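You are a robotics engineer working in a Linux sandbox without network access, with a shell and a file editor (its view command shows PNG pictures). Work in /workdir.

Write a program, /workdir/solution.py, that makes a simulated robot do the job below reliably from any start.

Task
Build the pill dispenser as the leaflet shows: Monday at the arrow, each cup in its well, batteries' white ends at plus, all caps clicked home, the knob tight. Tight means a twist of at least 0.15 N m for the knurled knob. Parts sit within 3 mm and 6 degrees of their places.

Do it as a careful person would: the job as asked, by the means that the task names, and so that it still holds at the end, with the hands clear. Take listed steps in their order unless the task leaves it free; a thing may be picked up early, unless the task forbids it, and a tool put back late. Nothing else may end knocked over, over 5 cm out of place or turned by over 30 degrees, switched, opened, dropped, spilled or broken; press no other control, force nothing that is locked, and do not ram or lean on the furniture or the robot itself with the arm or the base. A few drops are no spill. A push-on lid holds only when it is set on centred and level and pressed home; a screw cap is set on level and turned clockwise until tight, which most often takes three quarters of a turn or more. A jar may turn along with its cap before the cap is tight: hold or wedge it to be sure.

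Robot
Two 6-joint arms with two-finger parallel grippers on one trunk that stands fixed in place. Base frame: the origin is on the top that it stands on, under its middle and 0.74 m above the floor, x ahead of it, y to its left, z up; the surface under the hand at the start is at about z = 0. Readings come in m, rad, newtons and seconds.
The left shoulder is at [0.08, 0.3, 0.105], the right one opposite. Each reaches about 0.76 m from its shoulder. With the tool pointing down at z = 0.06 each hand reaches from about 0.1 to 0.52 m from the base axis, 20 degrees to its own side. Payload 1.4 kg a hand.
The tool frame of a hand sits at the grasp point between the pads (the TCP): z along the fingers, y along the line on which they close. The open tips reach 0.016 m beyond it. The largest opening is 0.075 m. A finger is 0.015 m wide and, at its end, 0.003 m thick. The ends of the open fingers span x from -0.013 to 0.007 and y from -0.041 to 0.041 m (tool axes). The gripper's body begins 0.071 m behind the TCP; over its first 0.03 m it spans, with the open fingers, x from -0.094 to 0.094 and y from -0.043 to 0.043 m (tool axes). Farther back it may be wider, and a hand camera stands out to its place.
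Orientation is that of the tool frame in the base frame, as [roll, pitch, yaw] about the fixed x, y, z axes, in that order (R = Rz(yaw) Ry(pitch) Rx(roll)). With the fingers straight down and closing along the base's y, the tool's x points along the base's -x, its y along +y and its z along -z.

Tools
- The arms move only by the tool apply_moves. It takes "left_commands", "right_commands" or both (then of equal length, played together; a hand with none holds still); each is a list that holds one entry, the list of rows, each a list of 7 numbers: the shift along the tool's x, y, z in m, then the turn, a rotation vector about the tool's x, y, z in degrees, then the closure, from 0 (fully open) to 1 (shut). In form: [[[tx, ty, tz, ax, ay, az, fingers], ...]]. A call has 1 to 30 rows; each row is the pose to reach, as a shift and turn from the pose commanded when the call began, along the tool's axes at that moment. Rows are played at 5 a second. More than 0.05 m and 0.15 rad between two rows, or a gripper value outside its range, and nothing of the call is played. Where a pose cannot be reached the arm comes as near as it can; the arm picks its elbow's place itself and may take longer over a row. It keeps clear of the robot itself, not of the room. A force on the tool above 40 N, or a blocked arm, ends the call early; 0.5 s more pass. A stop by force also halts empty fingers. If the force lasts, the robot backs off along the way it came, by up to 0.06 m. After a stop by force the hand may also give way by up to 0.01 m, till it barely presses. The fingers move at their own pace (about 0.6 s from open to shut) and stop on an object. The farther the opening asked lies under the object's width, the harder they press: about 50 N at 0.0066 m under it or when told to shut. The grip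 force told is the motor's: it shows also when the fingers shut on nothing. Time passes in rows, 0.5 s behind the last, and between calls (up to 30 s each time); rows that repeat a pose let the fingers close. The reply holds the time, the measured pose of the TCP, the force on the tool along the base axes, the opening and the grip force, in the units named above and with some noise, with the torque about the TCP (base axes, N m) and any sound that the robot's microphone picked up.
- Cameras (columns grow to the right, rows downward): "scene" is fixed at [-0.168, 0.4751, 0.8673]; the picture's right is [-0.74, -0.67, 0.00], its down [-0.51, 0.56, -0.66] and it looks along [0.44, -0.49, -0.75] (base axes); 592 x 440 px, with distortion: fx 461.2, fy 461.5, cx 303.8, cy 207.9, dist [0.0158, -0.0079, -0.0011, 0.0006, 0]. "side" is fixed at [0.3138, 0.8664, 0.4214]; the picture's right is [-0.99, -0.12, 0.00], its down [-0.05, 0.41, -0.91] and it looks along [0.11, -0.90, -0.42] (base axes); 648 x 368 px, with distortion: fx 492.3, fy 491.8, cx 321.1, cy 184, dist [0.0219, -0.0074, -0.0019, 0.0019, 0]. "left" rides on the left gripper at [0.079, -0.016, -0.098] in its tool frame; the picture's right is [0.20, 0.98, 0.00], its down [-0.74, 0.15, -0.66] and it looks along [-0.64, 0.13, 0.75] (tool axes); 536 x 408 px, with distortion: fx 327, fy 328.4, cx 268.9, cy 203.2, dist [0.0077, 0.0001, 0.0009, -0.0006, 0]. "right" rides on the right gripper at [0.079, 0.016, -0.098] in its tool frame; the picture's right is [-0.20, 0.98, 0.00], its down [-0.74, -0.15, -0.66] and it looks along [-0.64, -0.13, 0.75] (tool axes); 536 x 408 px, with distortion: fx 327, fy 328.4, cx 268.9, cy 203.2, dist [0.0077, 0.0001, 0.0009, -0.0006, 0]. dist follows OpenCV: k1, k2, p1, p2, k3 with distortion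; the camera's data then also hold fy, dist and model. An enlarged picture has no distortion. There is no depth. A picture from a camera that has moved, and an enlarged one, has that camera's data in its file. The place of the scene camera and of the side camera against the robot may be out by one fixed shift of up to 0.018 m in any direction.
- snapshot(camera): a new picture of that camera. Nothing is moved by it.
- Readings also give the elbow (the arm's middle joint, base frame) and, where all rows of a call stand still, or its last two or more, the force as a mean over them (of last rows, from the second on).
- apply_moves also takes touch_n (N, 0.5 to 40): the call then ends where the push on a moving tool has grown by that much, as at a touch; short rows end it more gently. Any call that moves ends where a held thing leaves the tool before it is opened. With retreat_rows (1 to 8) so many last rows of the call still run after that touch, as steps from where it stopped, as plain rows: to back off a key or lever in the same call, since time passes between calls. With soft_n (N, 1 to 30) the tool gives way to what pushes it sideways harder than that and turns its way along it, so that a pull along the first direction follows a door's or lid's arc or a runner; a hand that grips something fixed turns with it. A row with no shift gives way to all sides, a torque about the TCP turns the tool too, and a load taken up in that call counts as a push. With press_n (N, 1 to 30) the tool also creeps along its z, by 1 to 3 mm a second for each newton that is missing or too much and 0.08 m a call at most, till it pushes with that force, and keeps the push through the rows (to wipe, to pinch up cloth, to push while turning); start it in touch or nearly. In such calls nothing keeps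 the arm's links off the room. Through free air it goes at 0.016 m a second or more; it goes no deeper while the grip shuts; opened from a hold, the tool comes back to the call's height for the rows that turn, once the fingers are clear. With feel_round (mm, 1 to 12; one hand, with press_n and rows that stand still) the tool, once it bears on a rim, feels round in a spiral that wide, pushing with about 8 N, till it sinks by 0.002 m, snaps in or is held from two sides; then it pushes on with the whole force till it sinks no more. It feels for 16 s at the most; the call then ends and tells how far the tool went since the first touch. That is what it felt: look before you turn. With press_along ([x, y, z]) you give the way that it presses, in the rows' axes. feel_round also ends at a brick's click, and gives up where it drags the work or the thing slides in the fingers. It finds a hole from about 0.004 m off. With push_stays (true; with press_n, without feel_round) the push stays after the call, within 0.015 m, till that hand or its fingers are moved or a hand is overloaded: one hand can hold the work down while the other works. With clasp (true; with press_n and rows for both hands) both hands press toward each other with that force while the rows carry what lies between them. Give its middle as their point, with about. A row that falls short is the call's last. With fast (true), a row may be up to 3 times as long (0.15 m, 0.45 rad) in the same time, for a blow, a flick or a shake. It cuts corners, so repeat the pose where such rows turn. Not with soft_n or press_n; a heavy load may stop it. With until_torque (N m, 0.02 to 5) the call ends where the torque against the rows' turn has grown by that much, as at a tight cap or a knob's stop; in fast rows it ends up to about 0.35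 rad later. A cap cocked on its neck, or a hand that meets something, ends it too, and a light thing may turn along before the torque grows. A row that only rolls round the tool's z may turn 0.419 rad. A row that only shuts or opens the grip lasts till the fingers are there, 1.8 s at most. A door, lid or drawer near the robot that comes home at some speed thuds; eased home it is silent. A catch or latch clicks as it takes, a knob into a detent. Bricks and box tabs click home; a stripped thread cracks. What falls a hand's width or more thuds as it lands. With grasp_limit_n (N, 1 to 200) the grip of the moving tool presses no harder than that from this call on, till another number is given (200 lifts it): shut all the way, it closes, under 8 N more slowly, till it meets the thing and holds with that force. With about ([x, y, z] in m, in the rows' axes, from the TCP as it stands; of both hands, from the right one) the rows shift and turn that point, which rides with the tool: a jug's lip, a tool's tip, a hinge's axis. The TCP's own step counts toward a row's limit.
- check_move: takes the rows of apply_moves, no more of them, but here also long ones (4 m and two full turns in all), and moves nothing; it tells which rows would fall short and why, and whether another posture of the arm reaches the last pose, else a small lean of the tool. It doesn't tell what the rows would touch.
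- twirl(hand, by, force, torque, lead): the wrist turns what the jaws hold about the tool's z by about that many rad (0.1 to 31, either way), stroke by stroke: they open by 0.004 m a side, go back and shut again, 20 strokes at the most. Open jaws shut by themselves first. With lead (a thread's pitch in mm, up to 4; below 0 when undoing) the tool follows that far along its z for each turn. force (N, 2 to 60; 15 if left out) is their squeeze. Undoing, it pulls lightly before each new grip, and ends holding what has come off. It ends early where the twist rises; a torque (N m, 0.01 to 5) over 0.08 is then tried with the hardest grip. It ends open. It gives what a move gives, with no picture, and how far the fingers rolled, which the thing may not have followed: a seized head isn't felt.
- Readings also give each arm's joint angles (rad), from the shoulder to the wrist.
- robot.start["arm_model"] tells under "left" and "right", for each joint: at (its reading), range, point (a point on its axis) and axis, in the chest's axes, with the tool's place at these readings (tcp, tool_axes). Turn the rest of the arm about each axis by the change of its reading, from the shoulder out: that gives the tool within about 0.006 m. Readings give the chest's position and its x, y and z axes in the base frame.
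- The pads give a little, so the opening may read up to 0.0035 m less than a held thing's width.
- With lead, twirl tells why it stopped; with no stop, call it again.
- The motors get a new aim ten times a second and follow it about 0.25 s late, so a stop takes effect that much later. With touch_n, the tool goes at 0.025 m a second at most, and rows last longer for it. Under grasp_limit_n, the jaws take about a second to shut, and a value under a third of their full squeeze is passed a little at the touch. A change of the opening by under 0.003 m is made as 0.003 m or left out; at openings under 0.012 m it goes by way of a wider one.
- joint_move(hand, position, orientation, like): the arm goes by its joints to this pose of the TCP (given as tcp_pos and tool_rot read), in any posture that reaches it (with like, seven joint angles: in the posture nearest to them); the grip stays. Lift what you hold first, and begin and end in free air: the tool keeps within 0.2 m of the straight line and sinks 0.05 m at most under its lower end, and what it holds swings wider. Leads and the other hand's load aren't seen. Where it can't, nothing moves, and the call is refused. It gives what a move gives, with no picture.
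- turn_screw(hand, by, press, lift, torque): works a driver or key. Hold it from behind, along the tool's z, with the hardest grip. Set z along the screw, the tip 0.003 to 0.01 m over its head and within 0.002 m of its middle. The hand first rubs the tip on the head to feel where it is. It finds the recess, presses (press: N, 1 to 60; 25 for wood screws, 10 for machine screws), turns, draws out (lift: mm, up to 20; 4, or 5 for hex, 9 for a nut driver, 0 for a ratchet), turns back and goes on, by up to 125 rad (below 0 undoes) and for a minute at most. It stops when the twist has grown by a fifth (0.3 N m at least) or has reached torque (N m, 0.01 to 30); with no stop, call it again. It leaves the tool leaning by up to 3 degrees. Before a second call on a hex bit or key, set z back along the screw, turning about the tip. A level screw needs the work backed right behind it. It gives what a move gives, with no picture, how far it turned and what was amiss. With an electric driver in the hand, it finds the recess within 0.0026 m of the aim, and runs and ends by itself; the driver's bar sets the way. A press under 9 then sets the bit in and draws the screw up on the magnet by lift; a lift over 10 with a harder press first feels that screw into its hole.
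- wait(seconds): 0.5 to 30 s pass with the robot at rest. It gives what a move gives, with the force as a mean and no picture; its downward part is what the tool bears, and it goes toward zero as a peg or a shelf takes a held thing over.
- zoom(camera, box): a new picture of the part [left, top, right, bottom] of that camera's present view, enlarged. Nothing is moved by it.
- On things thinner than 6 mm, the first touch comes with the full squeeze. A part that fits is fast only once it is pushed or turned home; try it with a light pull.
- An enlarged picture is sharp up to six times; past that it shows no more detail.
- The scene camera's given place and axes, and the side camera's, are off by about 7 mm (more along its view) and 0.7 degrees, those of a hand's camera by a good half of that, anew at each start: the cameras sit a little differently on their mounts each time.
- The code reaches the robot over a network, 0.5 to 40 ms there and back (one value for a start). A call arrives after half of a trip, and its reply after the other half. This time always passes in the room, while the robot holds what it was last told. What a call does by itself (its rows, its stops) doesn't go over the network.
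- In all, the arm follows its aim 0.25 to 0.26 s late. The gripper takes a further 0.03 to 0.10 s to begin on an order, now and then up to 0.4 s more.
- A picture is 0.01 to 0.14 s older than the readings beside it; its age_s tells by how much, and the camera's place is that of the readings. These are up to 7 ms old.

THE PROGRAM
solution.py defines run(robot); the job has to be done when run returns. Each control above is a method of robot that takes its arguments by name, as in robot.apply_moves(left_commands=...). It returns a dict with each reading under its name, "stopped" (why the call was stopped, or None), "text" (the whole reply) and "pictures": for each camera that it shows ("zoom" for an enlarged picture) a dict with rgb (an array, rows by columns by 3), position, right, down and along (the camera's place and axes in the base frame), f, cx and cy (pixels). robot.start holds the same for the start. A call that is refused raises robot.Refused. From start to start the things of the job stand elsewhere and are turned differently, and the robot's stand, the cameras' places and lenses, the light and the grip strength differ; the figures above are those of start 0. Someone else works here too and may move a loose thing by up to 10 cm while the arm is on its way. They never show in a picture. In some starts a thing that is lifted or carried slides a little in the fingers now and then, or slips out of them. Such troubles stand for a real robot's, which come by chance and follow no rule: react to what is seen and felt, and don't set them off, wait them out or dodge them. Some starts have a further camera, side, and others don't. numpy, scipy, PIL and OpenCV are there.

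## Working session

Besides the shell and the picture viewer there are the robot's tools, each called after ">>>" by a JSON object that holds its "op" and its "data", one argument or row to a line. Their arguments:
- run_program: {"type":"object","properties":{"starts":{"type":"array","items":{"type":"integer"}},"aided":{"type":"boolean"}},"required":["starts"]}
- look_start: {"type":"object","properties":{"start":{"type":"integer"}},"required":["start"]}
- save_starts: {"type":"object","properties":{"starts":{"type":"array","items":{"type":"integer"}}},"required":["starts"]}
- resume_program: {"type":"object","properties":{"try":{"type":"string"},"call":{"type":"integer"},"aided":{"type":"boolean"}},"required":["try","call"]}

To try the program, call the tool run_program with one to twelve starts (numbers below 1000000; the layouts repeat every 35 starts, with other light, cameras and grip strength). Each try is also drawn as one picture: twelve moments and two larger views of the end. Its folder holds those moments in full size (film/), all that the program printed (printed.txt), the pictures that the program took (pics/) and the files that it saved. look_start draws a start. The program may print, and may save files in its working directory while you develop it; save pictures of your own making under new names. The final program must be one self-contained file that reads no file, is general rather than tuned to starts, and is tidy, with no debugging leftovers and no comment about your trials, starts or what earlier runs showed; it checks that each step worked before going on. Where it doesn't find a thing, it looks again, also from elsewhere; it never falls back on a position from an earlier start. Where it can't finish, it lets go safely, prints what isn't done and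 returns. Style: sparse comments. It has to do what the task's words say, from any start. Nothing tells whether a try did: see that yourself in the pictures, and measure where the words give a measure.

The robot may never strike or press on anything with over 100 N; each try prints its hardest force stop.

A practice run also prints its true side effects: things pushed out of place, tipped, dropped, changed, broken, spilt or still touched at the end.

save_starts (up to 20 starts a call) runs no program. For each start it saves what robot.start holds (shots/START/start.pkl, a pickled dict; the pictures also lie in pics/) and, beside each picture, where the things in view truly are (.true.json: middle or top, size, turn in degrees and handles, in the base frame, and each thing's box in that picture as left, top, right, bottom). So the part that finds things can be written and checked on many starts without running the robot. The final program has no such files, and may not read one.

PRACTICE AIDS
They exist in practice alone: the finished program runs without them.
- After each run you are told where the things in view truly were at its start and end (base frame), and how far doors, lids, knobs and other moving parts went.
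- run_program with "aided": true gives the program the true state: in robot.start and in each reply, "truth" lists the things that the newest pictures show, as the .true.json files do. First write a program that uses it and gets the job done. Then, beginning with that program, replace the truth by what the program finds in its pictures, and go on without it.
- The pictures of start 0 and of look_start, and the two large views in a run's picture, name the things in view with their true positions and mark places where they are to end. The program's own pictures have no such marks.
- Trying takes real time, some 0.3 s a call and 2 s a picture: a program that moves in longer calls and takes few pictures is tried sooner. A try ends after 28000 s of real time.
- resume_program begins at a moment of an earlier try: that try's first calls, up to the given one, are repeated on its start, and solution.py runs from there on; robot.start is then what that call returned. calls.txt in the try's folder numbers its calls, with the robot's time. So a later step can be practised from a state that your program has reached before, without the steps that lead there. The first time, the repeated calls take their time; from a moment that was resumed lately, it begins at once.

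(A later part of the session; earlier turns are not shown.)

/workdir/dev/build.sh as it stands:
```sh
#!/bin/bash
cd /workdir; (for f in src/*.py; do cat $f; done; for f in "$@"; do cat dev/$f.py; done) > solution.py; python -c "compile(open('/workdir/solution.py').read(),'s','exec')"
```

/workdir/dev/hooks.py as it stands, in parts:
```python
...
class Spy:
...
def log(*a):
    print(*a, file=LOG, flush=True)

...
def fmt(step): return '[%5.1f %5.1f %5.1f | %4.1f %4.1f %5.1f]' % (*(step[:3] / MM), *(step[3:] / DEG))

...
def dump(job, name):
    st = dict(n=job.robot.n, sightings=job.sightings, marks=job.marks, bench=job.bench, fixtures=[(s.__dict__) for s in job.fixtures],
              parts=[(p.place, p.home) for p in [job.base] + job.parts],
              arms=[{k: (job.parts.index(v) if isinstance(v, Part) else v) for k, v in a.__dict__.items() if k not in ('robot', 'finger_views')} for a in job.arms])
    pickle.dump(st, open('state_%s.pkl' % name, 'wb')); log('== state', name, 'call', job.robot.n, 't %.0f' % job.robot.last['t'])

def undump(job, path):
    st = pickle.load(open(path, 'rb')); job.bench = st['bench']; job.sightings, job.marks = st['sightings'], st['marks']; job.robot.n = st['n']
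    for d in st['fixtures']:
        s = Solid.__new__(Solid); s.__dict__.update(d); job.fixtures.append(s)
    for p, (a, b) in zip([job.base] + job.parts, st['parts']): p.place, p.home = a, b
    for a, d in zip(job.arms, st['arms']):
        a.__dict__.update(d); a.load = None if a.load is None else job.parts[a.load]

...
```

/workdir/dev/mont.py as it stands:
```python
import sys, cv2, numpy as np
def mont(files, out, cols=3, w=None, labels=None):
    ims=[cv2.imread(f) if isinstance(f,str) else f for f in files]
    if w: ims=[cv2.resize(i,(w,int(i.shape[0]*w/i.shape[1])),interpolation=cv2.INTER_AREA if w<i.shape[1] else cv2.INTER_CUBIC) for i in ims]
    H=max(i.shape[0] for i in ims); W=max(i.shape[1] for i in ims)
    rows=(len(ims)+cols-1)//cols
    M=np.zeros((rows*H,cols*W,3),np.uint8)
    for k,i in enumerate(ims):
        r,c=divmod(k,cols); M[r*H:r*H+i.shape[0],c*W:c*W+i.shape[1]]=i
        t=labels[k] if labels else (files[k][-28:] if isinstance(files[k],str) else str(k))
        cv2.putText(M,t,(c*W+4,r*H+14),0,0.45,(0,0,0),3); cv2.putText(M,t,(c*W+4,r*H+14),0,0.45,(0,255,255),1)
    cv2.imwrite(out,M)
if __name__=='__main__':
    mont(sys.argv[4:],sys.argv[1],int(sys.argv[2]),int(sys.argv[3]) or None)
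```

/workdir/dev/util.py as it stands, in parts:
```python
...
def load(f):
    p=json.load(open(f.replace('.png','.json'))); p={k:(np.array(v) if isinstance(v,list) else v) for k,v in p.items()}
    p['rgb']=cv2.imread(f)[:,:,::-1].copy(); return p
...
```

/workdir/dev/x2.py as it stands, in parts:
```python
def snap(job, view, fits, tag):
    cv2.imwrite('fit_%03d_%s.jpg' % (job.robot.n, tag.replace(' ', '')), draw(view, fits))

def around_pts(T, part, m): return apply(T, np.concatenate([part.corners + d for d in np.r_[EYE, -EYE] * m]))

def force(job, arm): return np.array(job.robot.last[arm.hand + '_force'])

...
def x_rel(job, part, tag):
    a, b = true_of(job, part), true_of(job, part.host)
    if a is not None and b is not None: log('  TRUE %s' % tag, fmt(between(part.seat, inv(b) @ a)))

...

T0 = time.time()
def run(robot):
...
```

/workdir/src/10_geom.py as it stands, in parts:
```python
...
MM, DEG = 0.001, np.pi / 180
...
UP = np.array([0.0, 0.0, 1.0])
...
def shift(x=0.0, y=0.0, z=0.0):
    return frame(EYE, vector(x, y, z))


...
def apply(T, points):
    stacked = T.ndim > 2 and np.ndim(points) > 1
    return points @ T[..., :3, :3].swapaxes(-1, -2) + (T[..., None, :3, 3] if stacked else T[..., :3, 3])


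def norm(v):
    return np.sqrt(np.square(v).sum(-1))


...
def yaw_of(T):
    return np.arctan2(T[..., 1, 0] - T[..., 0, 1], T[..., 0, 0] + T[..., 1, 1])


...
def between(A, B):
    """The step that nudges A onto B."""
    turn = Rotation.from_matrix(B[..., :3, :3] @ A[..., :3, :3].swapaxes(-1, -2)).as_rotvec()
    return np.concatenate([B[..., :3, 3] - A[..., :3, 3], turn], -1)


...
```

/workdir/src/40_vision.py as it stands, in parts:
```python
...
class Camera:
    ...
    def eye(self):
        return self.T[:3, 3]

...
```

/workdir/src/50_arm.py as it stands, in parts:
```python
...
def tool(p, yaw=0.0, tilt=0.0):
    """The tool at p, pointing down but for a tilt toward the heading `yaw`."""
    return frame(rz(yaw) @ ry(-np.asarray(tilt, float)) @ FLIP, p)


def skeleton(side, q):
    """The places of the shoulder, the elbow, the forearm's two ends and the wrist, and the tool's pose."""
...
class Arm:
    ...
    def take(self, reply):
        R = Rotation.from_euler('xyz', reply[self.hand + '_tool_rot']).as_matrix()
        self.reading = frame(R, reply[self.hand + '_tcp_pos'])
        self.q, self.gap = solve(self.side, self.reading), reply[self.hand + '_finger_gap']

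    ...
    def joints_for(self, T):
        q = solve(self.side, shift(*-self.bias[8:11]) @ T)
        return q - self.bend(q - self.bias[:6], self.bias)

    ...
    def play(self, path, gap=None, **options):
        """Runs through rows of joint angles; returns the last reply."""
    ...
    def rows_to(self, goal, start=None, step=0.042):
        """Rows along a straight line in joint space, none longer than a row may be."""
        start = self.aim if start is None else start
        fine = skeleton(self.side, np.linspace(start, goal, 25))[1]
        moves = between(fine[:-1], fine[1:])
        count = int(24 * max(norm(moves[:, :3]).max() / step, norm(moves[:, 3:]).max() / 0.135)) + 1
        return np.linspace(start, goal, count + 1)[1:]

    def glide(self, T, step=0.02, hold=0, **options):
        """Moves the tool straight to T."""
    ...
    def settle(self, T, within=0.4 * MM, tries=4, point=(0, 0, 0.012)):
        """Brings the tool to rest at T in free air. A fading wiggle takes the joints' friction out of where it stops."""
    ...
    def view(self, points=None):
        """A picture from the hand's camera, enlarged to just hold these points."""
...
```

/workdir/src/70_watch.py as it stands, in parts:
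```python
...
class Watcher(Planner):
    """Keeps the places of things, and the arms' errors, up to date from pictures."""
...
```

```bash
cd /workdir; cat runs/011_start12/log.txt | cut -c1-150 | tail -n +131 | grep -v "cmd [12][0-9]"; cd runs/011_start12; python ../../dev/mont.py ../../v/a.png 5 400 $(ls fit_*battery[ab.d]*.jpg | head -11) $(ls fit_*alarm* | head -9)
```

```text
 closed gap 28.8 force 27.9 hand moved [ -0.8   0.4  -3.3 | -0.1 -0.1  -0.1]
 closed fit 0.73 n 737 [  1.0   0.6   0.0 | -0.0 -0.0  -0.1] grip vs plan [  1.4  -0.6   1.7 |  1.0  0.3  -0.2]
 lifted fit 0.72 n 735 [ -0.0   0.0  -0.0 | -0.0 -0.0   0.0] gap 28.8 true tilt [2]
 host fit 0.00 n 0 [  0.0   0.0   0.0 |  0.0  0.0   0.0] grip 0.65 n 768 [  0.0   0.0   0.0 |  0.1  0.0   0.0]
  seen rel [ -1.8   2.1  90.1 | -0.3  0.5   0.0] with refit [ -1.8   2.1  90.1 | -0.3  0.6  -0.0]
  TRUE rel [ -2.0   1.0  90.6 |  0.0  0.0   0.0]
 settle high [-0.17  0.56 -0.41]
 host fit 0.69 n 69 [ -0.8   1.0   0.1 |  0.1  0.0   0.6] grip 0.67 n 655 [ -0.0   0.1  -0.0 |  0.0  0.0   0.1]
  seen rel [  2.7  -1.7  24.6 | -0.1 -0.2  -0.6] with refit [  2.7  -1.7  24.5 | -0.1 -0.2  -0.6]
  TRUE rel [  2.0  -2.0  24.6 |  0.0  0.0   0.0]
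   cmd 8.8 [  1.6  -0.9  14.0 |  0.0 -0.3  -0.6] F [ 1.3 -0.2  0. ] gap 28.8
   cmd 6.8 [  1.4  -1.0  12.4 |  0.0 -0.4  -0.5] F [-0.8 -0.3  0.6] gap 28.8
   cmd 4.8 [  1.6  -0.9  10.5 |  0.0 -0.4  -0.5] F [ 0.8 -0.7  1. ] gap 28.8
   cmd 2.8 [  1.5  -0.9   9.7 |  0.0 -0.4  -0.5] F [-0.3 -0.2  0.4] gap 28.8
 host fit 0.64 n 106 [  0.7  -0.2   0.2 |  0.1  0.0   0.5] grip 0.68 n 591 [  0.1   0.0   0.1 |  0.0  0.1   0.1]
  seen rel [  1.2  -0.2   9.6 |  0.0 -0.2  -1.0] with refit [  1.1  -0.2   9.5 |  0.0 -0.2  -1.1]
  TRUE rel [  1.0  -1.0   9.6 |  0.0  0.0   0.0]
 done fit 0.77 [  1.1   0.3  -0.6 | -0.2  0.2  -0.6]
  TRUE done [  0.0  -1.0   0.6 |  0.0  0.0   0.0]
== state 4 call 205 t 265
## Wednesday cup left tilt 20 final True call 205 real 407
 hover fit 0.64 n 153 [  0.5  -4.2   1.3 | -0.2  0.1   0.0]
 settle [ 0.31 -1.19  1.64]
 down [  0.3  -2.3   6.2 | -0.7 -0.2  -0.1]
 low fit 0.51 n 195 [  1.7   1.4   1.2 | -0.3  0.2  -0.0]
 closed gap 29.1 force 8.3 hand moved [  0.2  -0.1  -1.8 |  0.0  0.2  -0.0]
 closed fit 0.55 n 107 [  1.5  -0.1   0.2 | -0.0  0.1  -0.0] grip vs plan [  5.6  -0.5   1.5 |  0.6  0.0  -0.1]
 lifted fit 0.64 n 107 [  0.0   0.0   0.2 |  0.0  0.3  -0.0] gap 29.1 true tilt [1]
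 host fit 0.74 n 532 [  0.0  -0.7  -0.2 | -0.2  0.4  -1.0] grip 0.38 n 66 [  0.0  -0.0   0.1 |  0.0  0.1  -0.0]
  seen rel [  0.3   2.0  54.4 | -0.0 -0.8   1.4] with refit [  0.3   2.0  54.3 |  0.0 -0.8   1.4]
  TRUE rel [  1.5   1.7  53.8 |  0.0  0.0 -58.0]
 settle [ 0.01 -0.14  1.48]
 host fit 0.64 n 674 [  0.2  -0.5  -0.2 | -0.2  0.4  -0.0] grip 0.44 n 82 [  0.1   0.0   0.1 | -0.0  0.2   0.0]
  seen rel [  0.4   0.7  14.6 |  0.2 -0.1  -0.1] with refit [  0.4   0.7  14.5 |  0.3  0.0  -0.1]
  TRUE rel [  1.5   0.7  13.8 |  0.0  0.0 -59.0]
   cmd 8.0 [  0.3   0.7  11.2 |  0.1 -0.2  -0.0] F [ 1.3 -0.2  0.5] gap 29.1
   cmd 6.0 [  0.1   0.2   9.5 | -0.0 -0.3  -0.1] F [ 4.  -2.4  2. ] gap 29.1
   cmd 4.0 [  0.2   0.5   7.9 |  0.1 -0.2  -0.0] F [ 2.  -0.7  0.8] gap 29.1
   cmd 2.0 [  0.5   0.5   6.7 | -0.0 -0.3  -0.0] F [ 3.1 -2.3  2.1] gap 29.1
   cmd 0.0 [  0.2   0.6   5.5 |  0.1 -0.2  -0.1] F [ 1.  -0.2  1.1] gap 29.1
   cmd -2.0 [  0.1   0.6   3.9 | -0.0 -0.3  -0.1] F [0.4 0.2 1.2] gap 29.1
   cmd -4.0 [ -0.1   0.5   2.0 | -0.0 -0.3  -0.1] F [ 1.  -0.2  1.8] gap 29.1
 host fit 0.62 n 685 [ -0.1  -0.1  -0.1 | -0.2  0.5   0.6] grip 0.40 n 80 [  0.1  -0.0   0.1 | -0.0  0.1  -0.0]
  seen rel [ -0.1   0.5   2.2 | -0.0 -0.3  -0.7] with refit [ -0.1   0.5   2.1 |  0.1 -0.2  -0.7]
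  TRUE rel [  0.6   0.5   1.8 |  0.0  0.0 -60.0]
 done fit 0.67 [  0.4   0.5  -0.5 | -0.0 -0.0  -0.0]
  TRUE done [ -0.4   0.5  -0.2 |  0.0  0.0 -60.0]
== state 5 call 240 t 304
## Tuesday cup left tilt 12 final True call 240 real 466
 hover fit 0.70 n 150 [  2.6  -1.8   0.3 | -0.1 -0.1   0.0]
 settle [ 0.48 -0.07 -0.32]
 down [  1.0  -2.3   6.3 | -0.8 -0.4   0.2]
 low fit 0.58 n 189 [  1.0   0.5   0.1 | -0.2 -0.1  -0.0]
 closed gap 28.9 force 15.8 hand moved [ -0.2   0.7  -0.9 | -0.0 -0.0   0.0]
 closed fit 0.44 n 110 [ -0.5   0.0   0.5 | -0.1 -0.1   0.0] grip vs plan [  3.6  -0.1   4.2 |  0.1  0.6   0.2]
 lifted fit 0.44 n 109 [ -0.1  -0.0  -0.1 | -0.0 -0.4  -0.0] gap 28.9 true tilt [1]
 host fit 0.74 n 808 [  0.3   0.3  -0.2 | -0.3  0.5  -0.1] grip 0.38 n 67 [ -0.1   0.0   0.1 |  0.0  0.0  -0.0]
  seen rel [ -0.7  -0.6  53.1 | -0.2 -0.6  -0.3] with refit [ -0.7  -0.6  53.1 | -0.2 -0.6  -0.3]
  TRUE rel [ -0.8   0.5  52.8 | -0.0 -0.0 -101.0]
 settle [ 0.08 -0.21  0.11]
 host fit 0.67 n 731 [  0.3   0.0  -0.5 | -0.3  0.4   0.1] grip 0.42 n 80 [  0.0  -0.0  -0.0 |  0.0 -0.0  -0.0]
  seen rel [  1.0  -0.4  14.7 | -0.1 -0.0  -0.1] with refit [  1.0  -0.4  14.7 | -0.1 -0.1  -0.1]
  TRUE rel [  1.2   0.4  14.8 | -0.0 -0.0 -101.0]
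   cmd 8.0 [  0.4  -0.9  12.0 | -0.2 -0.1  -0.2] F [ 1.  -0.7  1.2] gap 28.9
   cmd 6.0 [  1.0  -1.2  10.8 | -0.3 -0.3  -0.2] F [ 0.8 -0.7  1.9] gap 28.9
   cmd 4.0 [  1.6  -1.1   9.1 | -0.3 -0.3  -0.1] F [ 0.3 -1.2  1.7] gap 28.9
   cmd 2.0 [  1.0  -0.6   6.5 | -0.3 -0.2  -0.1] F [ 0.4 -0.6  0.7] gap 28.9
   cmd 0.0 [  0.9  -0.8   5.9 | -0.3 -0.3  -0.1] F [0.5 0.  1.1] gap 28.9
   cmd -2.0 [  0.9  -0.6   3.4 | -0.3 -0.3  -0.1] F [0.7 0.3 0.2] gap 28.9
   cmd -4.0 [  1.4  -0.4   2.4 | -0.3 -0.3  -0.1] F [-0.4 -0.4  1.6] gap 28.9
 host fit 0.67 n 739 [  0.2   0.5  -0.5 | -0.3  0.4   0.9] grip 0.49 n 77 [  0.0  -0.0   0.0 |  0.0 -0.0  -0.0]
  seen rel [  0.9  -0.2   2.2 | -0.3 -0.3  -0.9] with refit [  0.9  -0.2   2.2 | -0.3 -0.3  -0.9]
  TRUE rel [  1.2  -0.6   2.8 | -0.0 -0.0 -101.0]
 done fit 0.62 [  0.2  -0.3  -0.7 | -0.0  0.0   0.0]
  TRUE done [  0.2  -0.5  -0.2 | -0.0 -0.0 -101.0]
== state 6 call 272 t 332
```

View /workdir/v/a.png

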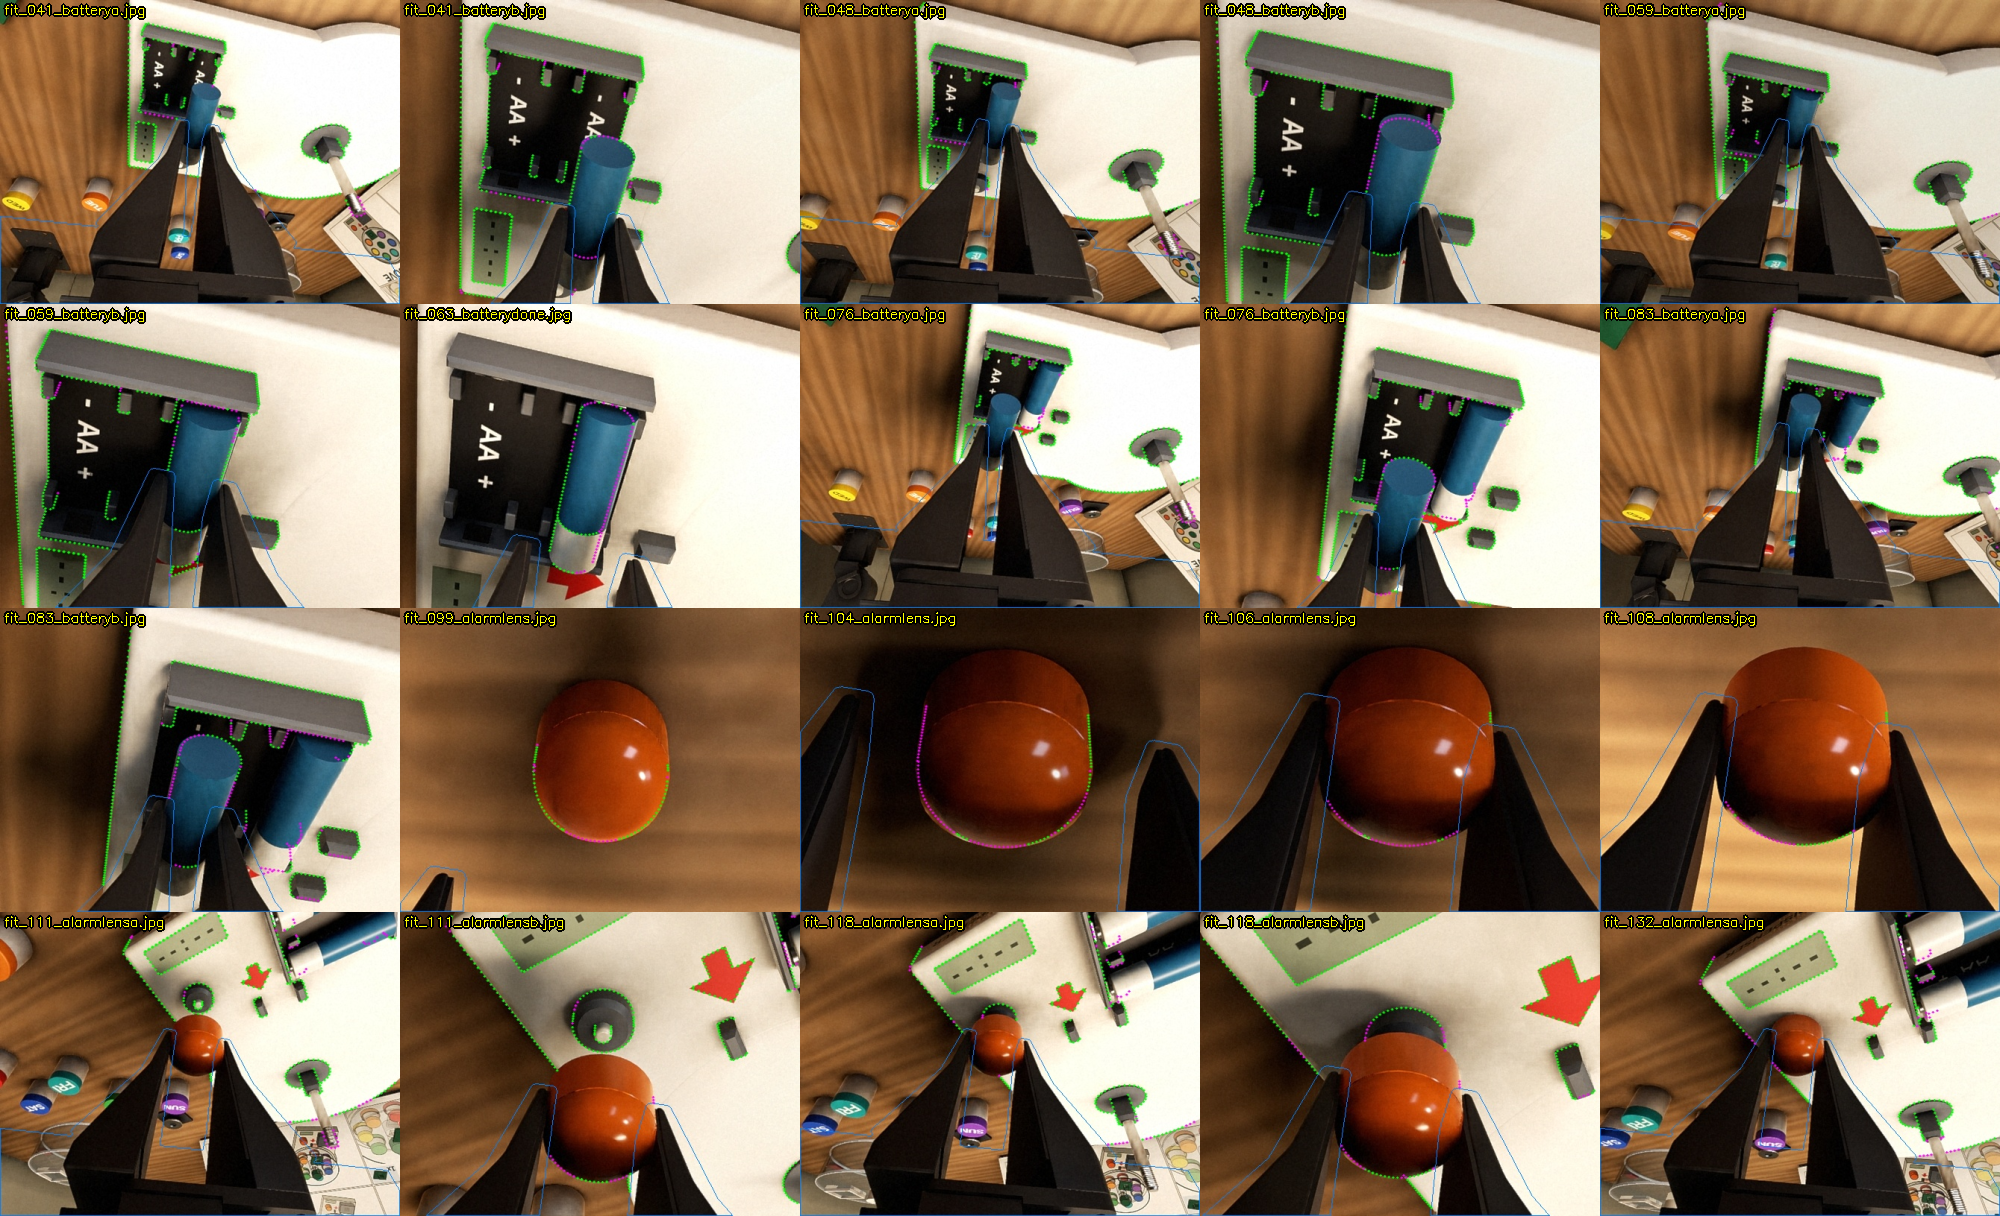

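View /workdir/runs/011_start12/film.png

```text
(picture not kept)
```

```bash
cd /workdir/runs/011_start12; ls pics | sed -n '1,200p' | grep png | tr '\n' ' ' | cut -c1-1500; python ../../dev/mont.py ../../v/a.png 2 900 fit_063_batterydone.jpg fit_097_batterydone.jpg fit_136_alarmlensdone.jpg fit_171_batteryhatchdone.jpg
```

```text
000_left.png 000_right.png 000_scene.png 000_side.png 004_zoom.png 007_zoom.png 009_zoom.png 012_zoom.png 014_zoom.png 017_zoom.png 021_zoom.png 024_zoom.png 027_zoom.png 030_zoom.png 032_zoom.png 035_zoom.png 039_zoom.png 046_zoom.png 048_zoom.png 050_zoom.png 053_zoom.png 054_zoom.png 061_zoom.png 062_zoom.png 073_zoom.png 074_zoom.png 079_zoom.png 082_zoom.png 086_zoom.png 089_zoom.png 091_zoom.png 093_zoom.png 094_zoom.png 102_zoom.png 103_zoom.png 112_zoom.png 113_zoom.png 118_zoom.png 120_zoom.png 126_zoom.png 128_zoom.png 130_zoom.png 133_zoom.png 134_zoom.png 141_zoom.png 142_zoom.png 156_zoom.png 157_zoom.png 161_zoom.png 163_zoom.png 169_zoom.png 171_zoom.png 173_zoom.png 176_zoom.png 177_zoom.png 183_zoom.png 184_zoom.png 194_zoom.png 195_zoom.png 199_zoom.png 201_zoom.png 207_zoom.png 209_zoom.png 211_zoom.png 214_zoom.png 215_zoom.png 219_zoom.png 220_zoom.png 231_zoom.png 232_zoom.png 236_zoom.png 238_zoom.png 244_zoom.png 246_zoom.png 248_zoom.png 250_zoom.png 251_zoom.png 258_zoom.png 259_zoom.png 268_zoom.png 269_zoom.png 273_zoom.png 276_zoom.png 280_zoom.png 282_zoom.png 284_zoom.png 286_zoom.png 287_zoom.png 291_zoom.png 292_zoom.png 302_zoom.png 303_zoom.png 307_zoom.png 
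```

View /workdir/v/a.png

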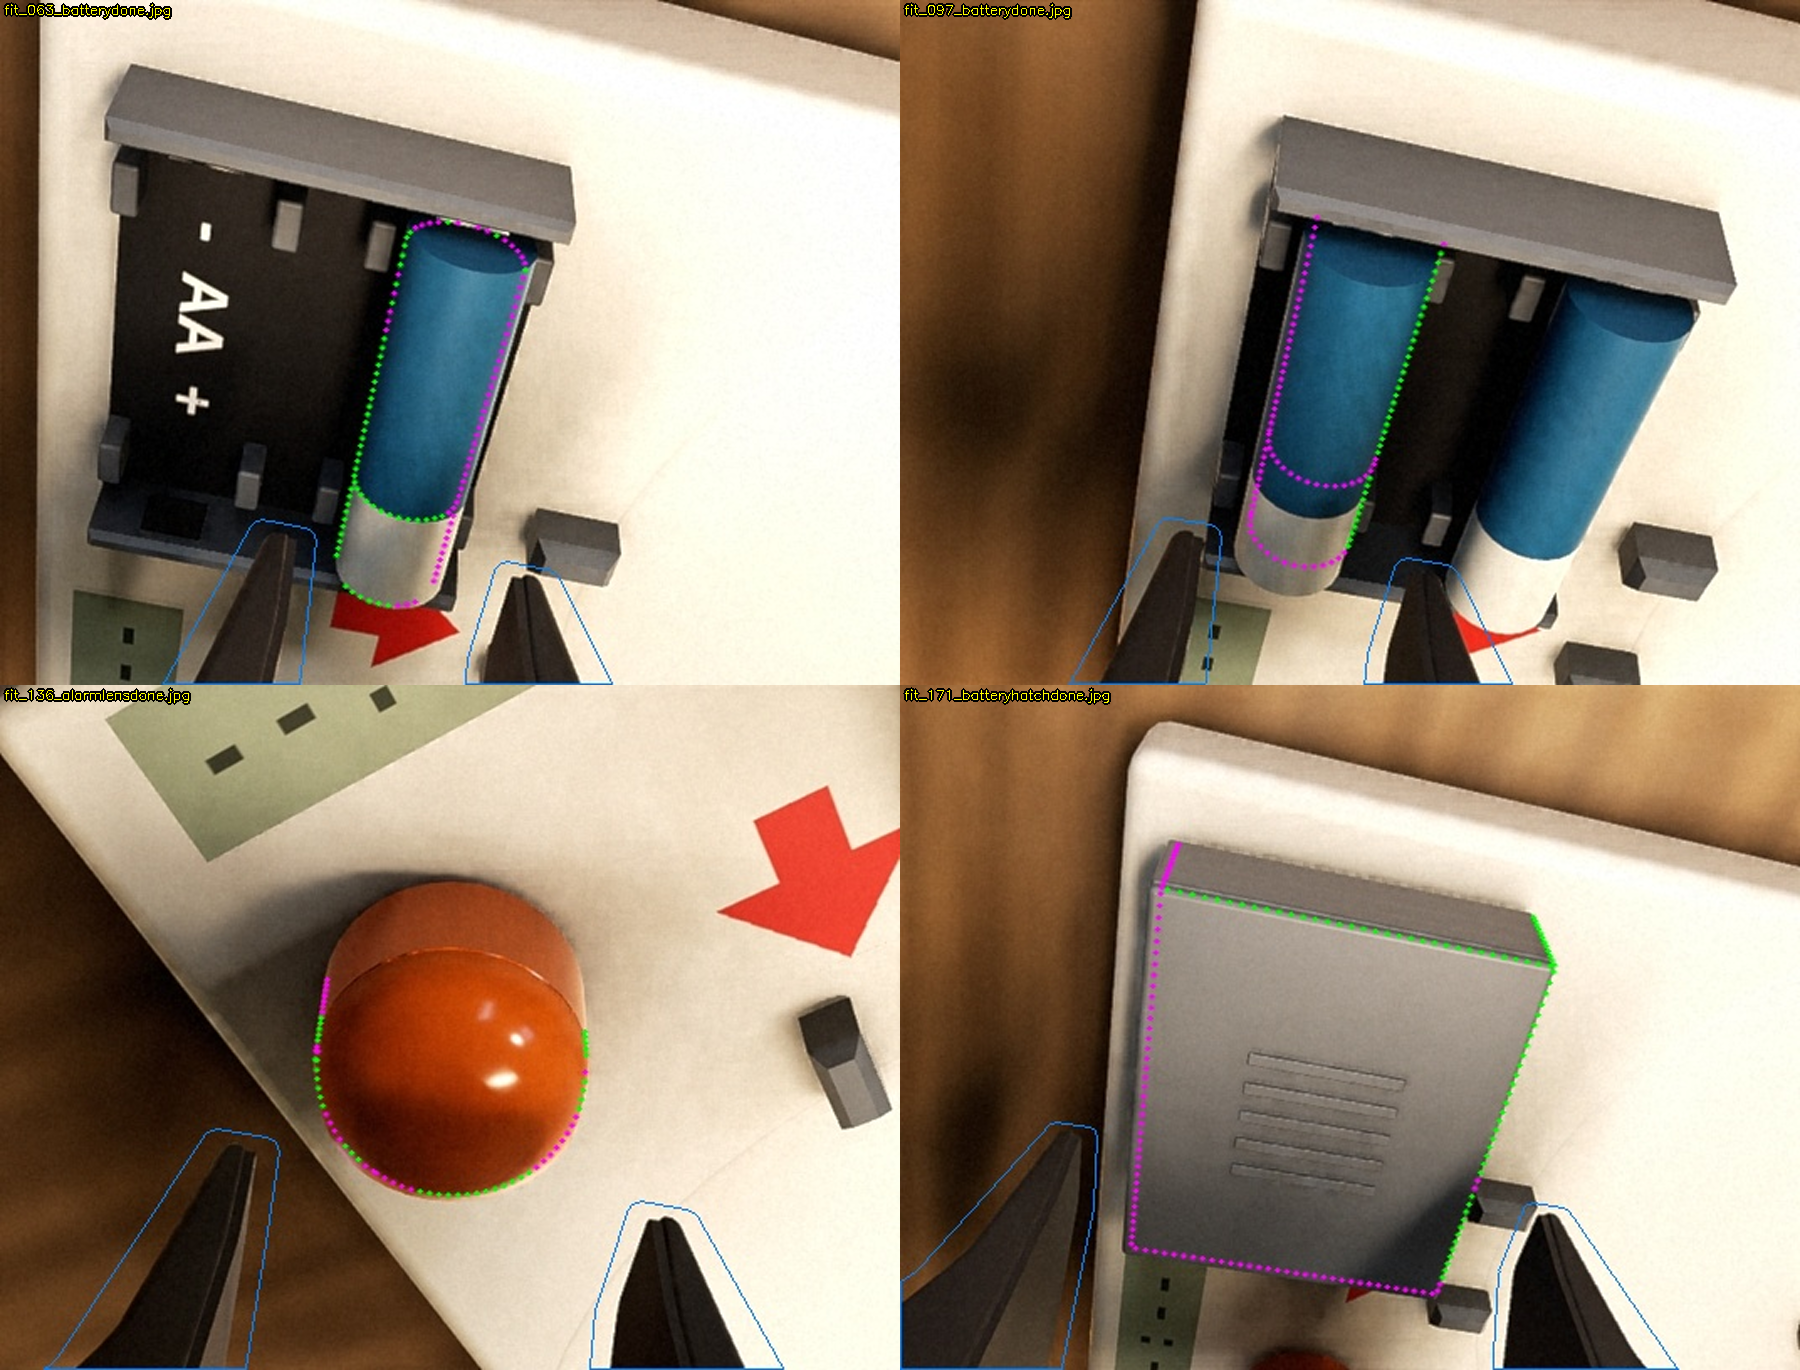

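```bash
cd /workdir; cat > dev/x3.py <<'E'

REC = []
def rec(job, arm, tag=''):
    r = job.robot.last
    REC.append(dict(hand=arm.hand, aim=arm.aim, q=arm.q, F=r[arm.hand + '_force'], M=r[arm.hand + '_torque']))
    pickle.dump(REC, open('rec.pkl', 'wb'))

def run(robot):
    robot = Spy(robot); job = Watcher(robot); undump(job, '/workdir/runs/011_start12/state_1.pkl')
    arm = job.arms[0]; arm.take(robot.start)
    H = job.base.pose
    for k, part in enumerate(job.parts[:2]):
        top = apply(H @ part.seat, np.array([0, 0, 0.019]))
        at = lambda z: tool(top + [0, 0, z], yaw_of(H) - np.pi / 2, 6 * DEG) @ shift(z=-0.016)
        arm.glide(at(0.03), gap=0); arm.settle(at(0.012))
        if k == 0:
            for z in np.arange(-3, -40, -3) * MM:
                arm.glide(at(z), hold=1); rec(job, arm)
                log('cmd %.0f' % (z / MM), fmt(between(at(0), arm.pose)), force(job, arm), arm.cut_short)
                if force(job, arm)[2] > 26: break
        else:
            arm.glide(at(-0.003))
            for F in (5, 10, 15, 25):
                r = arm.play([arm.aim] * 8, press_n=F, press_along=(arm.command[:3, :3].T @ -UP).tolist())
                log('press', F, fmt(between(at(0), arm.pose)), force(job, arm), 't', r['t'])
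                r = arm.play([arm.aim] * 2)
                log('  null', fmt(between(at(0), arm.pose)), force(job, arm), 't', r['t'])
        arm.glide(at(0.04)); log('up', fmt(between(at(0.04), arm.pose)))
        v = arm.view(around_pts(part.pose, part, 0.03)); x_rel(job, part, 'after'); snap(job, v, [], 'after')
    rng = np.random.default_rng(0)
    for k in range(14):
        arm.play([arm.joints_for(at(0.06)) + rng.normal(0, 0.012, 6)] * 3); rec(job, arm)
E
sed -i 's/^T0 = time.time()$/T0 = time.time()/' dev/x2.py; dev/build.sh hooks x2 x3
```

```text
(no output)
```

>>> {"op": "resume_program", "data": {
  "try": "011_start12",
  "call": 97,
  "aided": true
}}

```text
start 12: the program ran to its end; ended at 213 s after 51 calls; force stops 0; side effects: none; picture: runs/012_start12/film.png
truly, at the start (base frame, m): dispenser base middle [0.36, 0.12, 0.05], turned -90.0 degrees; monday dose cup middle [0.257, -0.16, 0.016], turned 179.0 degrees; tuesday dose cup middle [0.189, -0.035, 0.016], turned 132.0 degrees; wednesday dose cup middle [0.095, -0.056, 0.016], turned 127.0 degrees; thursday dose cup middle [0.356, -0.078, 0.016], turned -105.0 degrees; friday dose cup middle [0.302, -0.1, 0.016], turned -92.0 degrees; saturday dose cup middle [0.313, -0.162, 0.016], turned -101.0 degrees; sunday dose cup middle [0.319, -0.011, 0.016], turned -120.0 degrees; cup wheel middle [0.393, 0.354, 0.015], turned -173.0 degrees; dispenser cover middle [0.467, -0.248, 0.029], turned -21.0 degrees; cover washer middle [0.444, -0.064, 0.013], turned -88.0 degrees; dispenser battery middle [0.253, -0.04, 0.007], turned 56.0 degrees; dispenser battery middle [0.298, 0.535, 0.007], turned 42.0 degrees; battery hatch middle [0.125, 0.503, 0.011], turned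 22.0 degrees; alarm lens middle [0.156, 0.392, 0.012], turned 89.0 degrees; window lid middle [0.134, 0.184, 0.012], turned 52.0 degrees
truly, at the end (base frame, m): dispenser base middle [0.36, 0.12, 0.05], turned -90.0 degrees; monday dose cup middle [0.257, -0.16, 0.016], turned 179.0 degrees; tuesday dose cup middle [0.189, -0.035, 0.016], turned 132.0 degrees; wednesday dose cup middle [0.095, -0.056, 0.016], turned 127.0 degrees; thursday dose cup middle [0.356, -0.078, 0.016], turned -105.0 degrees; friday dose cup middle [0.302, -0.1, 0.016], turned -92.0 degrees; saturday dose cup middle [0.313, -0.162, 0.016], turned -101.0 degrees; sunday dose cup middle [0.386, -0.021, 0.016], turned -125.0 degrees; cup wheel middle [0.393, 0.354, 0.015], turned -173.0 degrees; dispenser cover middle [0.467, -0.248, 0.029], turned -21.0 degrees; cover washer middle [0.444, -0.064, 0.013], turned -88.0 degrees; dispenser battery middle [0.278, 0.156, 0.037], turned -89.0 degrees; dispenser battery middle [0.249, 0.156, 0.037], turned -90.0 degrees; battery hatch middle [0.125, 0.503, 0.011], turned 22.0 degrees; alarm lens middle [0.156, 0.392, 0.012], turned 89.0 degrees; window lid middle [0.134, 0.184, 0.012], turned 52.0 degrees
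```

```bash
cd /workdir; d=$(ls -d runs/*/ | tail -1); echo $d; cat $d/log.txt | cut -c1-260
```

```text
runs/012_start12/
cmd -3 [  1.3  -0.9   1.4 | -0.4 -0.4   0.3] [ 1.  -0.6  0.7] False
cmd -6 [  1.4  -1.0   0.9 | -0.4 -0.4   0.3] [ 0.4 -0.3  4. ] False
cmd -9 [  1.6  -0.8  -0.5 | -0.3 -0.5   0.3] [ 0.4 -1.4  6.4] False
cmd -12 [  1.7  -0.5  -2.5 | -0.3 -0.7   0.3] [-0.8 -0.3  6.9] False
cmd -15 [  1.9  -0.5  -2.7 | -0.3 -0.7   0.3] [ 2.  -1.   9.3] False
   [108 apply_moves] heard: snap
cmd -18 [  2.2  -1.0  -4.6 | -0.5 -0.9   0.3] [ 0.9 -0.5  9. ] False
cmd -21 [  2.1  -1.1  -4.7 | -0.5 -1.0   0.3] [ 1.7 -1.3 11.8] False
cmd -24 [  2.3  -1.3  -4.9 | -0.4 -1.1   0.3] [ 2.3 -2.6 13.8] False
cmd -27 [  2.5  -1.3  -5.0 | -0.5 -1.2   0.3] [ 1.3 -2.4 16.3] False
cmd -30 [  3.5  -1.0  -5.2 | -0.7 -1.7   0.4] [ 0.  -0.8 17. ] False
cmd -33 [  9.9  -2.3 -18.6 | -0.4 -2.9   0.3] [ 1.2 -0.9 10.1] False
cmd -36 [  9.6  -2.6 -18.7 | -0.4 -2.8   0.3] [ 1.9 -1.5 11.2] False
cmd -39 [  9.7  -2.5 -18.6 | -0.4 -3.0   0.3] [ 2.1 -1.1 15. ] False
up [ -0.2   1.9  -4.1 |  0.8  0.2  -0.0]
  TRUE after [ -0.5   0.0  -2.1 |  0.0  0.0   1.0]
press 5 [  1.7  -0.8  -0.7 | -0.2 -0.6   0.1] [ 0.4 -0.6  7.3] t 185.7
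  null [  1.7  -0.8  -0.7 | -0.2 -0.6   0.1] [0.4 0.3 6.8] t 186.6
   [125 apply_moves] heard: snap
press 10 [  2.4  -1.1  -4.7 | -0.4 -0.9   0.2] [ 1.3 -0.8  9.3] t 188.8
  null [  2.4  -1.1  -4.7 | -0.4 -0.9   0.2] [ 1.1 -0.7  9.4] t 189.7
press 15 [  5.7  -1.0  -5.7 | -0.6 -2.2   0.3] [ 2.  -0.1 10.9] t 191.8
  null [  9.7  -2.2 -16.8 | -0.4 -2.6   0.3] [ 0.4 -1.2  3.6] t 192.7
press 25 [ 10.1  -2.6 -18.4 | -0.8 -3.3   0.2] [ 0.5  0.4 24.2] t 194.8
  null [ 10.1  -2.6 -18.4 | -0.8 -3.3   0.2] [-0.2 -0.5 23.7] t 195.7
up [  6.4  -0.7 -47.5 |  0.1 -1.8   0.1]
  TRUE after [ -0.5   0.0  -2.1 |  0.0  0.0   0.0]
```

```bash
cd /workdir; cat > dev/t.py <<'E'
exec(open('/workdir/dev/lib.py').read())
R=pickle.load(open('runs/012_start12/rec.pkl','rb'))
def jac(side,q):
    T=skeleton(side,q)[1]; return (between(T,skeleton(side,q+np.eye(6)*1e-5)[1])/1e-5).T
A=[];B=[]
for i,r in enumerate(R):
    J=jac(1,r['q']); tau=J.T@np.r_[r['F'],r['M']]; dq=r['q']-r['aim']
    if i<13: print(tau.round(2),(dq*1000).round(1)); A.append(tau); B.append(dq)
A=np.array(A);B=np.array(B)
for j in range(6): print(j,np.polyfit(B[:,j],A[:,j],1), (A[:,j]@B[:,j])/(B[:,j]@B[:,j]))
print(J)
E
python dev/t.py
```

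```text
[-0.03 -0.16 -0.45 -0.2   0.03 -0.  ] [ -1.   -6.8 -10.9   7.6  -1.2   4.5]
[ 0.01 -0.96 -0.99  0.02  0.07 -0.  ] [ -0.9  -9.  -18.8  17.7  -1.2   4.5]
[ 0.28 -1.53 -1.68 -0.04  0.   -0.02] [ -0.6 -10.5 -23.8  24.6   1.    4.9]
[ 0.15 -1.59 -1.3   0.35  0.02  0.06] [ -0.3 -15.1 -22.6  24.8   3.4   5.3]
[-0.06 -2.3  -2.65 -0.24  0.25 -0.05] [ -0.7 -17.9 -31.1  36.1   3.4   4.9]
[-0.02 -2.18 -2.24  0.02  0.23 -0.01] [ -0.4 -22.8 -30.7  35.    2.6   5.2]
[ 0.08 -2.91 -3.19 -0.18  0.24 -0.07] [  0.2 -26.9 -37.8  45.4   3.2   5.8]
[ 0.33 -3.43 -3.99 -0.41  0.19 -0.12] [  1.5 -30.5 -45.4  55.6   5.1   7.2]
[ 0.4  -4.06 -4.33 -0.2   0.2  -0.07] [  0.9 -36.6 -51.2  64.7   4.7   6.5]
[ 0.21 -4.14 -3.89  0.27  0.34 -0.03] [ -0.3 -46.8 -51.2  65.4   6.9   5.4]
[ 0.07 -2.74 -2.84 -0.31  0.32 -0.07] [  0.5 -24.5 -31.8  10.9  23.8   3.2]
[ 0.12 -2.96 -3.27 -0.4   0.27 -0.1 ] [  1.8 -28.9 -39.1  22.7  23.8   4.5]
[-0.   -3.92 -4.1  -0.33  0.48 -0.11] [  2.  -34.9 -45.1  33.1  25.    4.7]
0 [46.2902  0.1085] 66.9852051312008
1 [99.43   -0.1497] 104.52196965889148
2 [99.074   0.6627] 81.70661570795274
3 [ 1.2072 -0.1695] -2.6578909164910067
4 [10.8043  0.119 ] 17.118197833123542
5 [-10.7517   0.01  ] -8.859469854633145
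[[-0.1251 -0.0261 -0.2282 -0.1833  0.1085 -0.0439]
 [-0.1965  0.0219  0.1918  0.154   0.1269  0.0004]
 [ 0.     -0.2109 -0.2062  0.0391  0.0306  0.0021]
 [-0.      0.6434  0.6434  0.6434  0.7647  0.0484]
 [-0.      0.7656  0.7656  0.7656 -0.6427 -0.0145]
 [-1.     -0.     -0.     -0.     -0.0464  0.9987]]
```

```bash
cd /workdir; cat > dev/x4.py <<'E'

def run(robot):
    robot = Spy(robot); job = Watcher(robot); rng = np.random.default_rng(1)
    arm = job.arms[0]; D = []
    for p, yaw, tilt in (((0.3, 0.2, 0.09), -1.3, 0.1), ((0.42, 0.25, 0.09), 0.2, 0.3), ((0.25, 0.42, 0.09), 1.0, 0.0)):
        T = tool(p, yaw, tilt)
        for mode in ('ff', 'dither'):
            lag = np.tile([0.005, 0.007, 0.009, 0.006, 0.003, 0.004], (2, 1)); E = []
            for rep in range(3):
                T0 = shift(*rng.uniform(-0.003, 0.003, 3)) @ T
                arm.play(arm.rows_to(arm.joints_for(shift(*rng.uniform(-0.01, 0.01, 2), 0.05) @ T0)))
                for z in (0.025, 0.018, 0.015, 0.012, 0.009, 0.006, 0.003, 0.0):
                    goal = arm.joints_for(shift(z=z) @ T0); q0 = arm.q
                    if mode == 'ff':
                        s = np.sign(goal - arm.q); k = (s > 0).astype(int), np.arange(6)
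                        share = np.minimum(abs(goal - arm.q) / 0.001, 1)
                        arm.play([goal + s * lag[k] * share])
                        lag[k] += 0.5 * s * (goal - arm.q) * share
                    else:
                        A = np.array([0.7, 1, 1, -1, 1, 1]) * 0.014
                        arm.play([goal + A, goal - A, goal + 0.8 * A, goal - 0.65 * A, goal + 0.5 * A, goal])
                    D.append((mode, q0, arm.aim, arm.q, goal))
                    if z < 0.016: E.append(between(shift(z=z) @ T0, arm.pose)[:3] / MM)
            E = np.array(E); log(p, mode, 'mean', E.mean(0), 'std', E.std(0), 'max', norm(E[:, :2]).max().round(2), 'lag', (lag * 1000).round(1).tolist() if mode == 'ff' else '')
    pickle.dump(D, open('D.pkl', 'wb'))
E
dev/build.sh hooks x2 x4
```

```text
(no output)
```

>>> {"op": "run_program", "data": {
  "starts": [24,47],
  "aided": true
}}

```text
start 24: the program ran to its end; ended at 203 s after 162 calls; force stops 0; side effects: none; picture: runs/013_start24/film.png
truly, at the start (base frame, m): dispenser base middle [0.36, -0.18, 0.05], turned -90.0 degrees; monday dose cup middle [0.278, -0.426, 0.016], turned 95.0 degrees; tuesday dose cup middle [0.143, -0.417, 0.016], turned -151.0 degrees; wednesday dose cup middle [0.341, -0.437, 0.016], turned 107.0 degrees; thursday dose cup middle [0.334, -0.367, 0.016], turned -72.0 degrees; friday dose cup middle [0.243, -0.37, 0.016], turned -1.0 degrees; saturday dose cup middle [0.332, -0.525, 0.016], turned -103.0 degrees; sunday dose cup middle [0.387, -0.314, 0.016], turned 7.0 degrees; cup wheel middle [0.415, 0.045, 0.015], turned -50.0 degrees; dispenser cover middle [0.503, -0.544, 0.029], turned -12.0 degrees; cover washer middle [0.456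, -0.347, 0.013], turned -62.0 degrees; dispenser battery middle [0.236, 0.09, 0.007], turned -86.0 degrees; dispenser battery middle [0.087, 0.054, 0.007], turned -41.0 degrees; battery hatch middle [0.088, -0.158, 0.011], turned -19.0 degrees; alarm lens middle [0.162, -0.009, 0.012], turned 93.0 degrees; window lid middle [0.273, 0.289, 0.012], turned 116.0 degrees
truly, at the end (base frame, m): dispenser base middle [0.36, -0.18, 0.05], turned -90.0 degrees; monday dose cup middle [0.278, -0.426, 0.016], turned 95.0 degrees; tuesday dose cup middle [0.143, -0.417, 0.016], turned -151.0 degrees; wednesday dose cup middle [0.341, -0.437, 0.016], turned 107.0 degrees; thursday dose cup middle [0.334, -0.367, 0.016], turned -72.0 degrees; friday dose cup middle [0.243, -0.37, 0.016], turned -1.0 degrees; saturday dose cup middle [0.332, -0.525, 0.016], turned -103.0 degrees; sunday dose cup middle [0.387, -0.314, 0.016], turned 7.0 degrees; cup wheel middle [0.415, 0.045, 0.015], turned -50.0 degrees; dispenser cover middle [0.503, -0.544, 0.029], turned -12.0 degrees; cover washer middle [0.456, -0.347, 0.013], turned -62.0 degrees; dispenser battery middle [0.236, 0.09, 0.007], turned -86.0 degrees; dispenser battery middle [0.087, 0.054, 0.007], turned -41.0 degrees; battery hatch middle [0.088, -0.158, 0.011], turned -19.0 degrees; alarm lens middle [0.162, -0.009, 0.012], turned 93.0 degrees; window lid middle [0.273, 0.289, 0.012], turned 116.0 degrees

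start 47: the program ran to its end; ended at 201 s after 162 calls; force stops 0; side effects: none; picture: runs/013_start47/film.png
truly, at the start (base frame, m): dispenser base middle [0.36, 0.12, 0.05], turned -90.0 degrees; monday dose cup middle [0.257, -0.16, 0.016], turned 179.0 degrees; tuesday dose cup middle [0.189, -0.035, 0.016], turned 132.0 degrees; wednesday dose cup middle [0.095, -0.056, 0.016], turned 127.0 degrees; thursday dose cup middle [0.356, -0.078, 0.016], turned -105.0 degrees; friday dose cup middle [0.302, -0.1, 0.016], turned -92.0 degrees; saturday dose cup middle [0.313, -0.162, 0.016], turned -101.0 degrees; sunday dose cup middle [0.319, -0.011, 0.016], turned -120.0 degrees; cup wheel middle [0.393, 0.354, 0.015], turned -173.0 degrees; dispenser cover middle [0.467, -0.248, 0.029], turned -21.0 degrees; cover washer middle [0.444, -0.064, 0.013], turned -88.0 degrees; dispenser battery middle [0.253, -0.04, 0.007], turned 56.0 degrees; dispenser battery middle [0.298, 0.535, 0.007], turned 42.0 degrees; battery hatch middle [0.125, 0.503, 0.011], turned 22.0 degrees; alarm lens middle [0.156, 0.392, 0.012], turned 89.0 degrees; window lid middle [0.134, 0.184, 0.012], turned 52.0 degrees
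truly, at the end (base frame, m): dispenser base middle [0.36, 0.12, 0.05], turned -90.0 degrees; monday dose cup middle [0.257, -0.16, 0.016], turned 179.0 degrees; tuesday dose cup middle [0.189, -0.035, 0.016], turned 132.0 degrees; wednesday dose cup middle [0.095, -0.056, 0.016], turned 127.0 degrees; thursday dose cup middle [0.356, -0.078, 0.016], turned -105.0 degrees; friday dose cup middle [0.302, -0.1, 0.016], turned -92.0 degrees; saturday dose cup middle [0.313, -0.162, 0.016], turned -101.0 degrees; sunday dose cup middle [0.319, -0.011, 0.016], turned -120.0 degrees; cup wheel middle [0.393, 0.354, 0.015], turned -173.0 degrees; dispenser cover middle [0.467, -0.248, 0.029], turned -21.0 degrees; cover washer middle [0.444, -0.064, 0.013], turned -88.0 degrees; dispenser battery middle [0.253, -0.04, 0.007], turned 56.0 degrees; dispenser battery middle [0.298, 0.535, 0.007], turned 42.0 degrees; battery hatch middle [0.125, 0.503, 0.011], turned 22.0 degrees; alarm lens middle [0.156, 0.392, 0.012], turned 89.0 degrees; window lid middle [0.134, 0.184, 0.012], turned 52.0 degrees
```

```bash
cd /workdir; cat runs/013*/log.txt | cut -c1-260
```

```text
(0.3, 0.2, 0.09) ff mean [ 0.05 -0.15  0.03] std [0.49 0.45 0.5 ] max 1.09 lag [[3.2, 7.7, 9.0, 2.9, 0.5, 5.7], [-0.8, 9.6, 1.6, 6.0, 0.1, 1.0]]
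(0.3, 0.2, 0.09) dither mean [-0.35  0.13 -1.12] std [0.47 0.44 0.81] max 1.53 lag 
(0.42, 0.25, 0.09) ff mean [-0.13 -0.12  0.1 ] std [0.5  0.46 0.97] max 1.27 lag [[3.9, 9.9, 9.0, 0.7, 4.4, 5.0], [-1.0, 11.5, 2.2, 6.0, -0.1, 1.1]]
(0.42, 0.25, 0.09) dither mean [-0.95 -0.12 -2.01] std [0.9  0.51 0.73] max 2.52 lag 
(0.25, 0.42, 0.09) ff mean [ 0.22 -0.    0.04] std [0.38 0.41 0.59] max 0.98 lag [[2.8, 3.1, 9.0, -1.2, 3.8, 3.1], [1.6, 5.5, 0.5, 6.0, 0.9, 2.6]]
(0.25, 0.42, 0.09) dither mean [-0.28 -0.06 -1.49] std [0.58 0.48 0.55] max 1.4 lag 
(0.3, 0.2, 0.09) ff mean [-0.13  0.02  0.14] std [0.33 0.48 0.59] max 1.17 lag [[0.8, 10.1, 9.0, 9.6, 1.6, 2.6], [2.6, 4.5, 10.7, 6.0, 2.9, 4.7]]
(0.3, 0.2, 0.09) dither mean [ 0.08  0.13 -0.4 ] std [0.71 0.75 0.75] max 2.36 lag 
(0.42, 0.25, 0.09) ff mean [0.24 0.08 0.13] std [0.41 0.58 1.05] max 1.19 lag [[1.6, 14.6, 9.0, 10.6, 4.5, 5.0], [1.8, 5.9, 15.3, 6.0, 2.2, 1.2]]
(0.42, 0.25, 0.09) dither mean [ 0.34  0.13 -1.28] std [0.49 0.35 0.83] max 1.47 lag 
(0.25, 0.42, 0.09) ff mean [-0.01 -0.08 -0.32] std [0.48 0.39 0.61] max 1.18 lag [[3.5, 11.1, 9.0, 2.8, 2.9, 7.5], [-2.0, 3.7, 4.9, 6.0, 1.0, -1.2]]
(0.25, 0.42, 0.09) dither mean [ 0.48 -0.34 -1.51] std [0.39 0.45 0.58] max 1.25 lag 
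```

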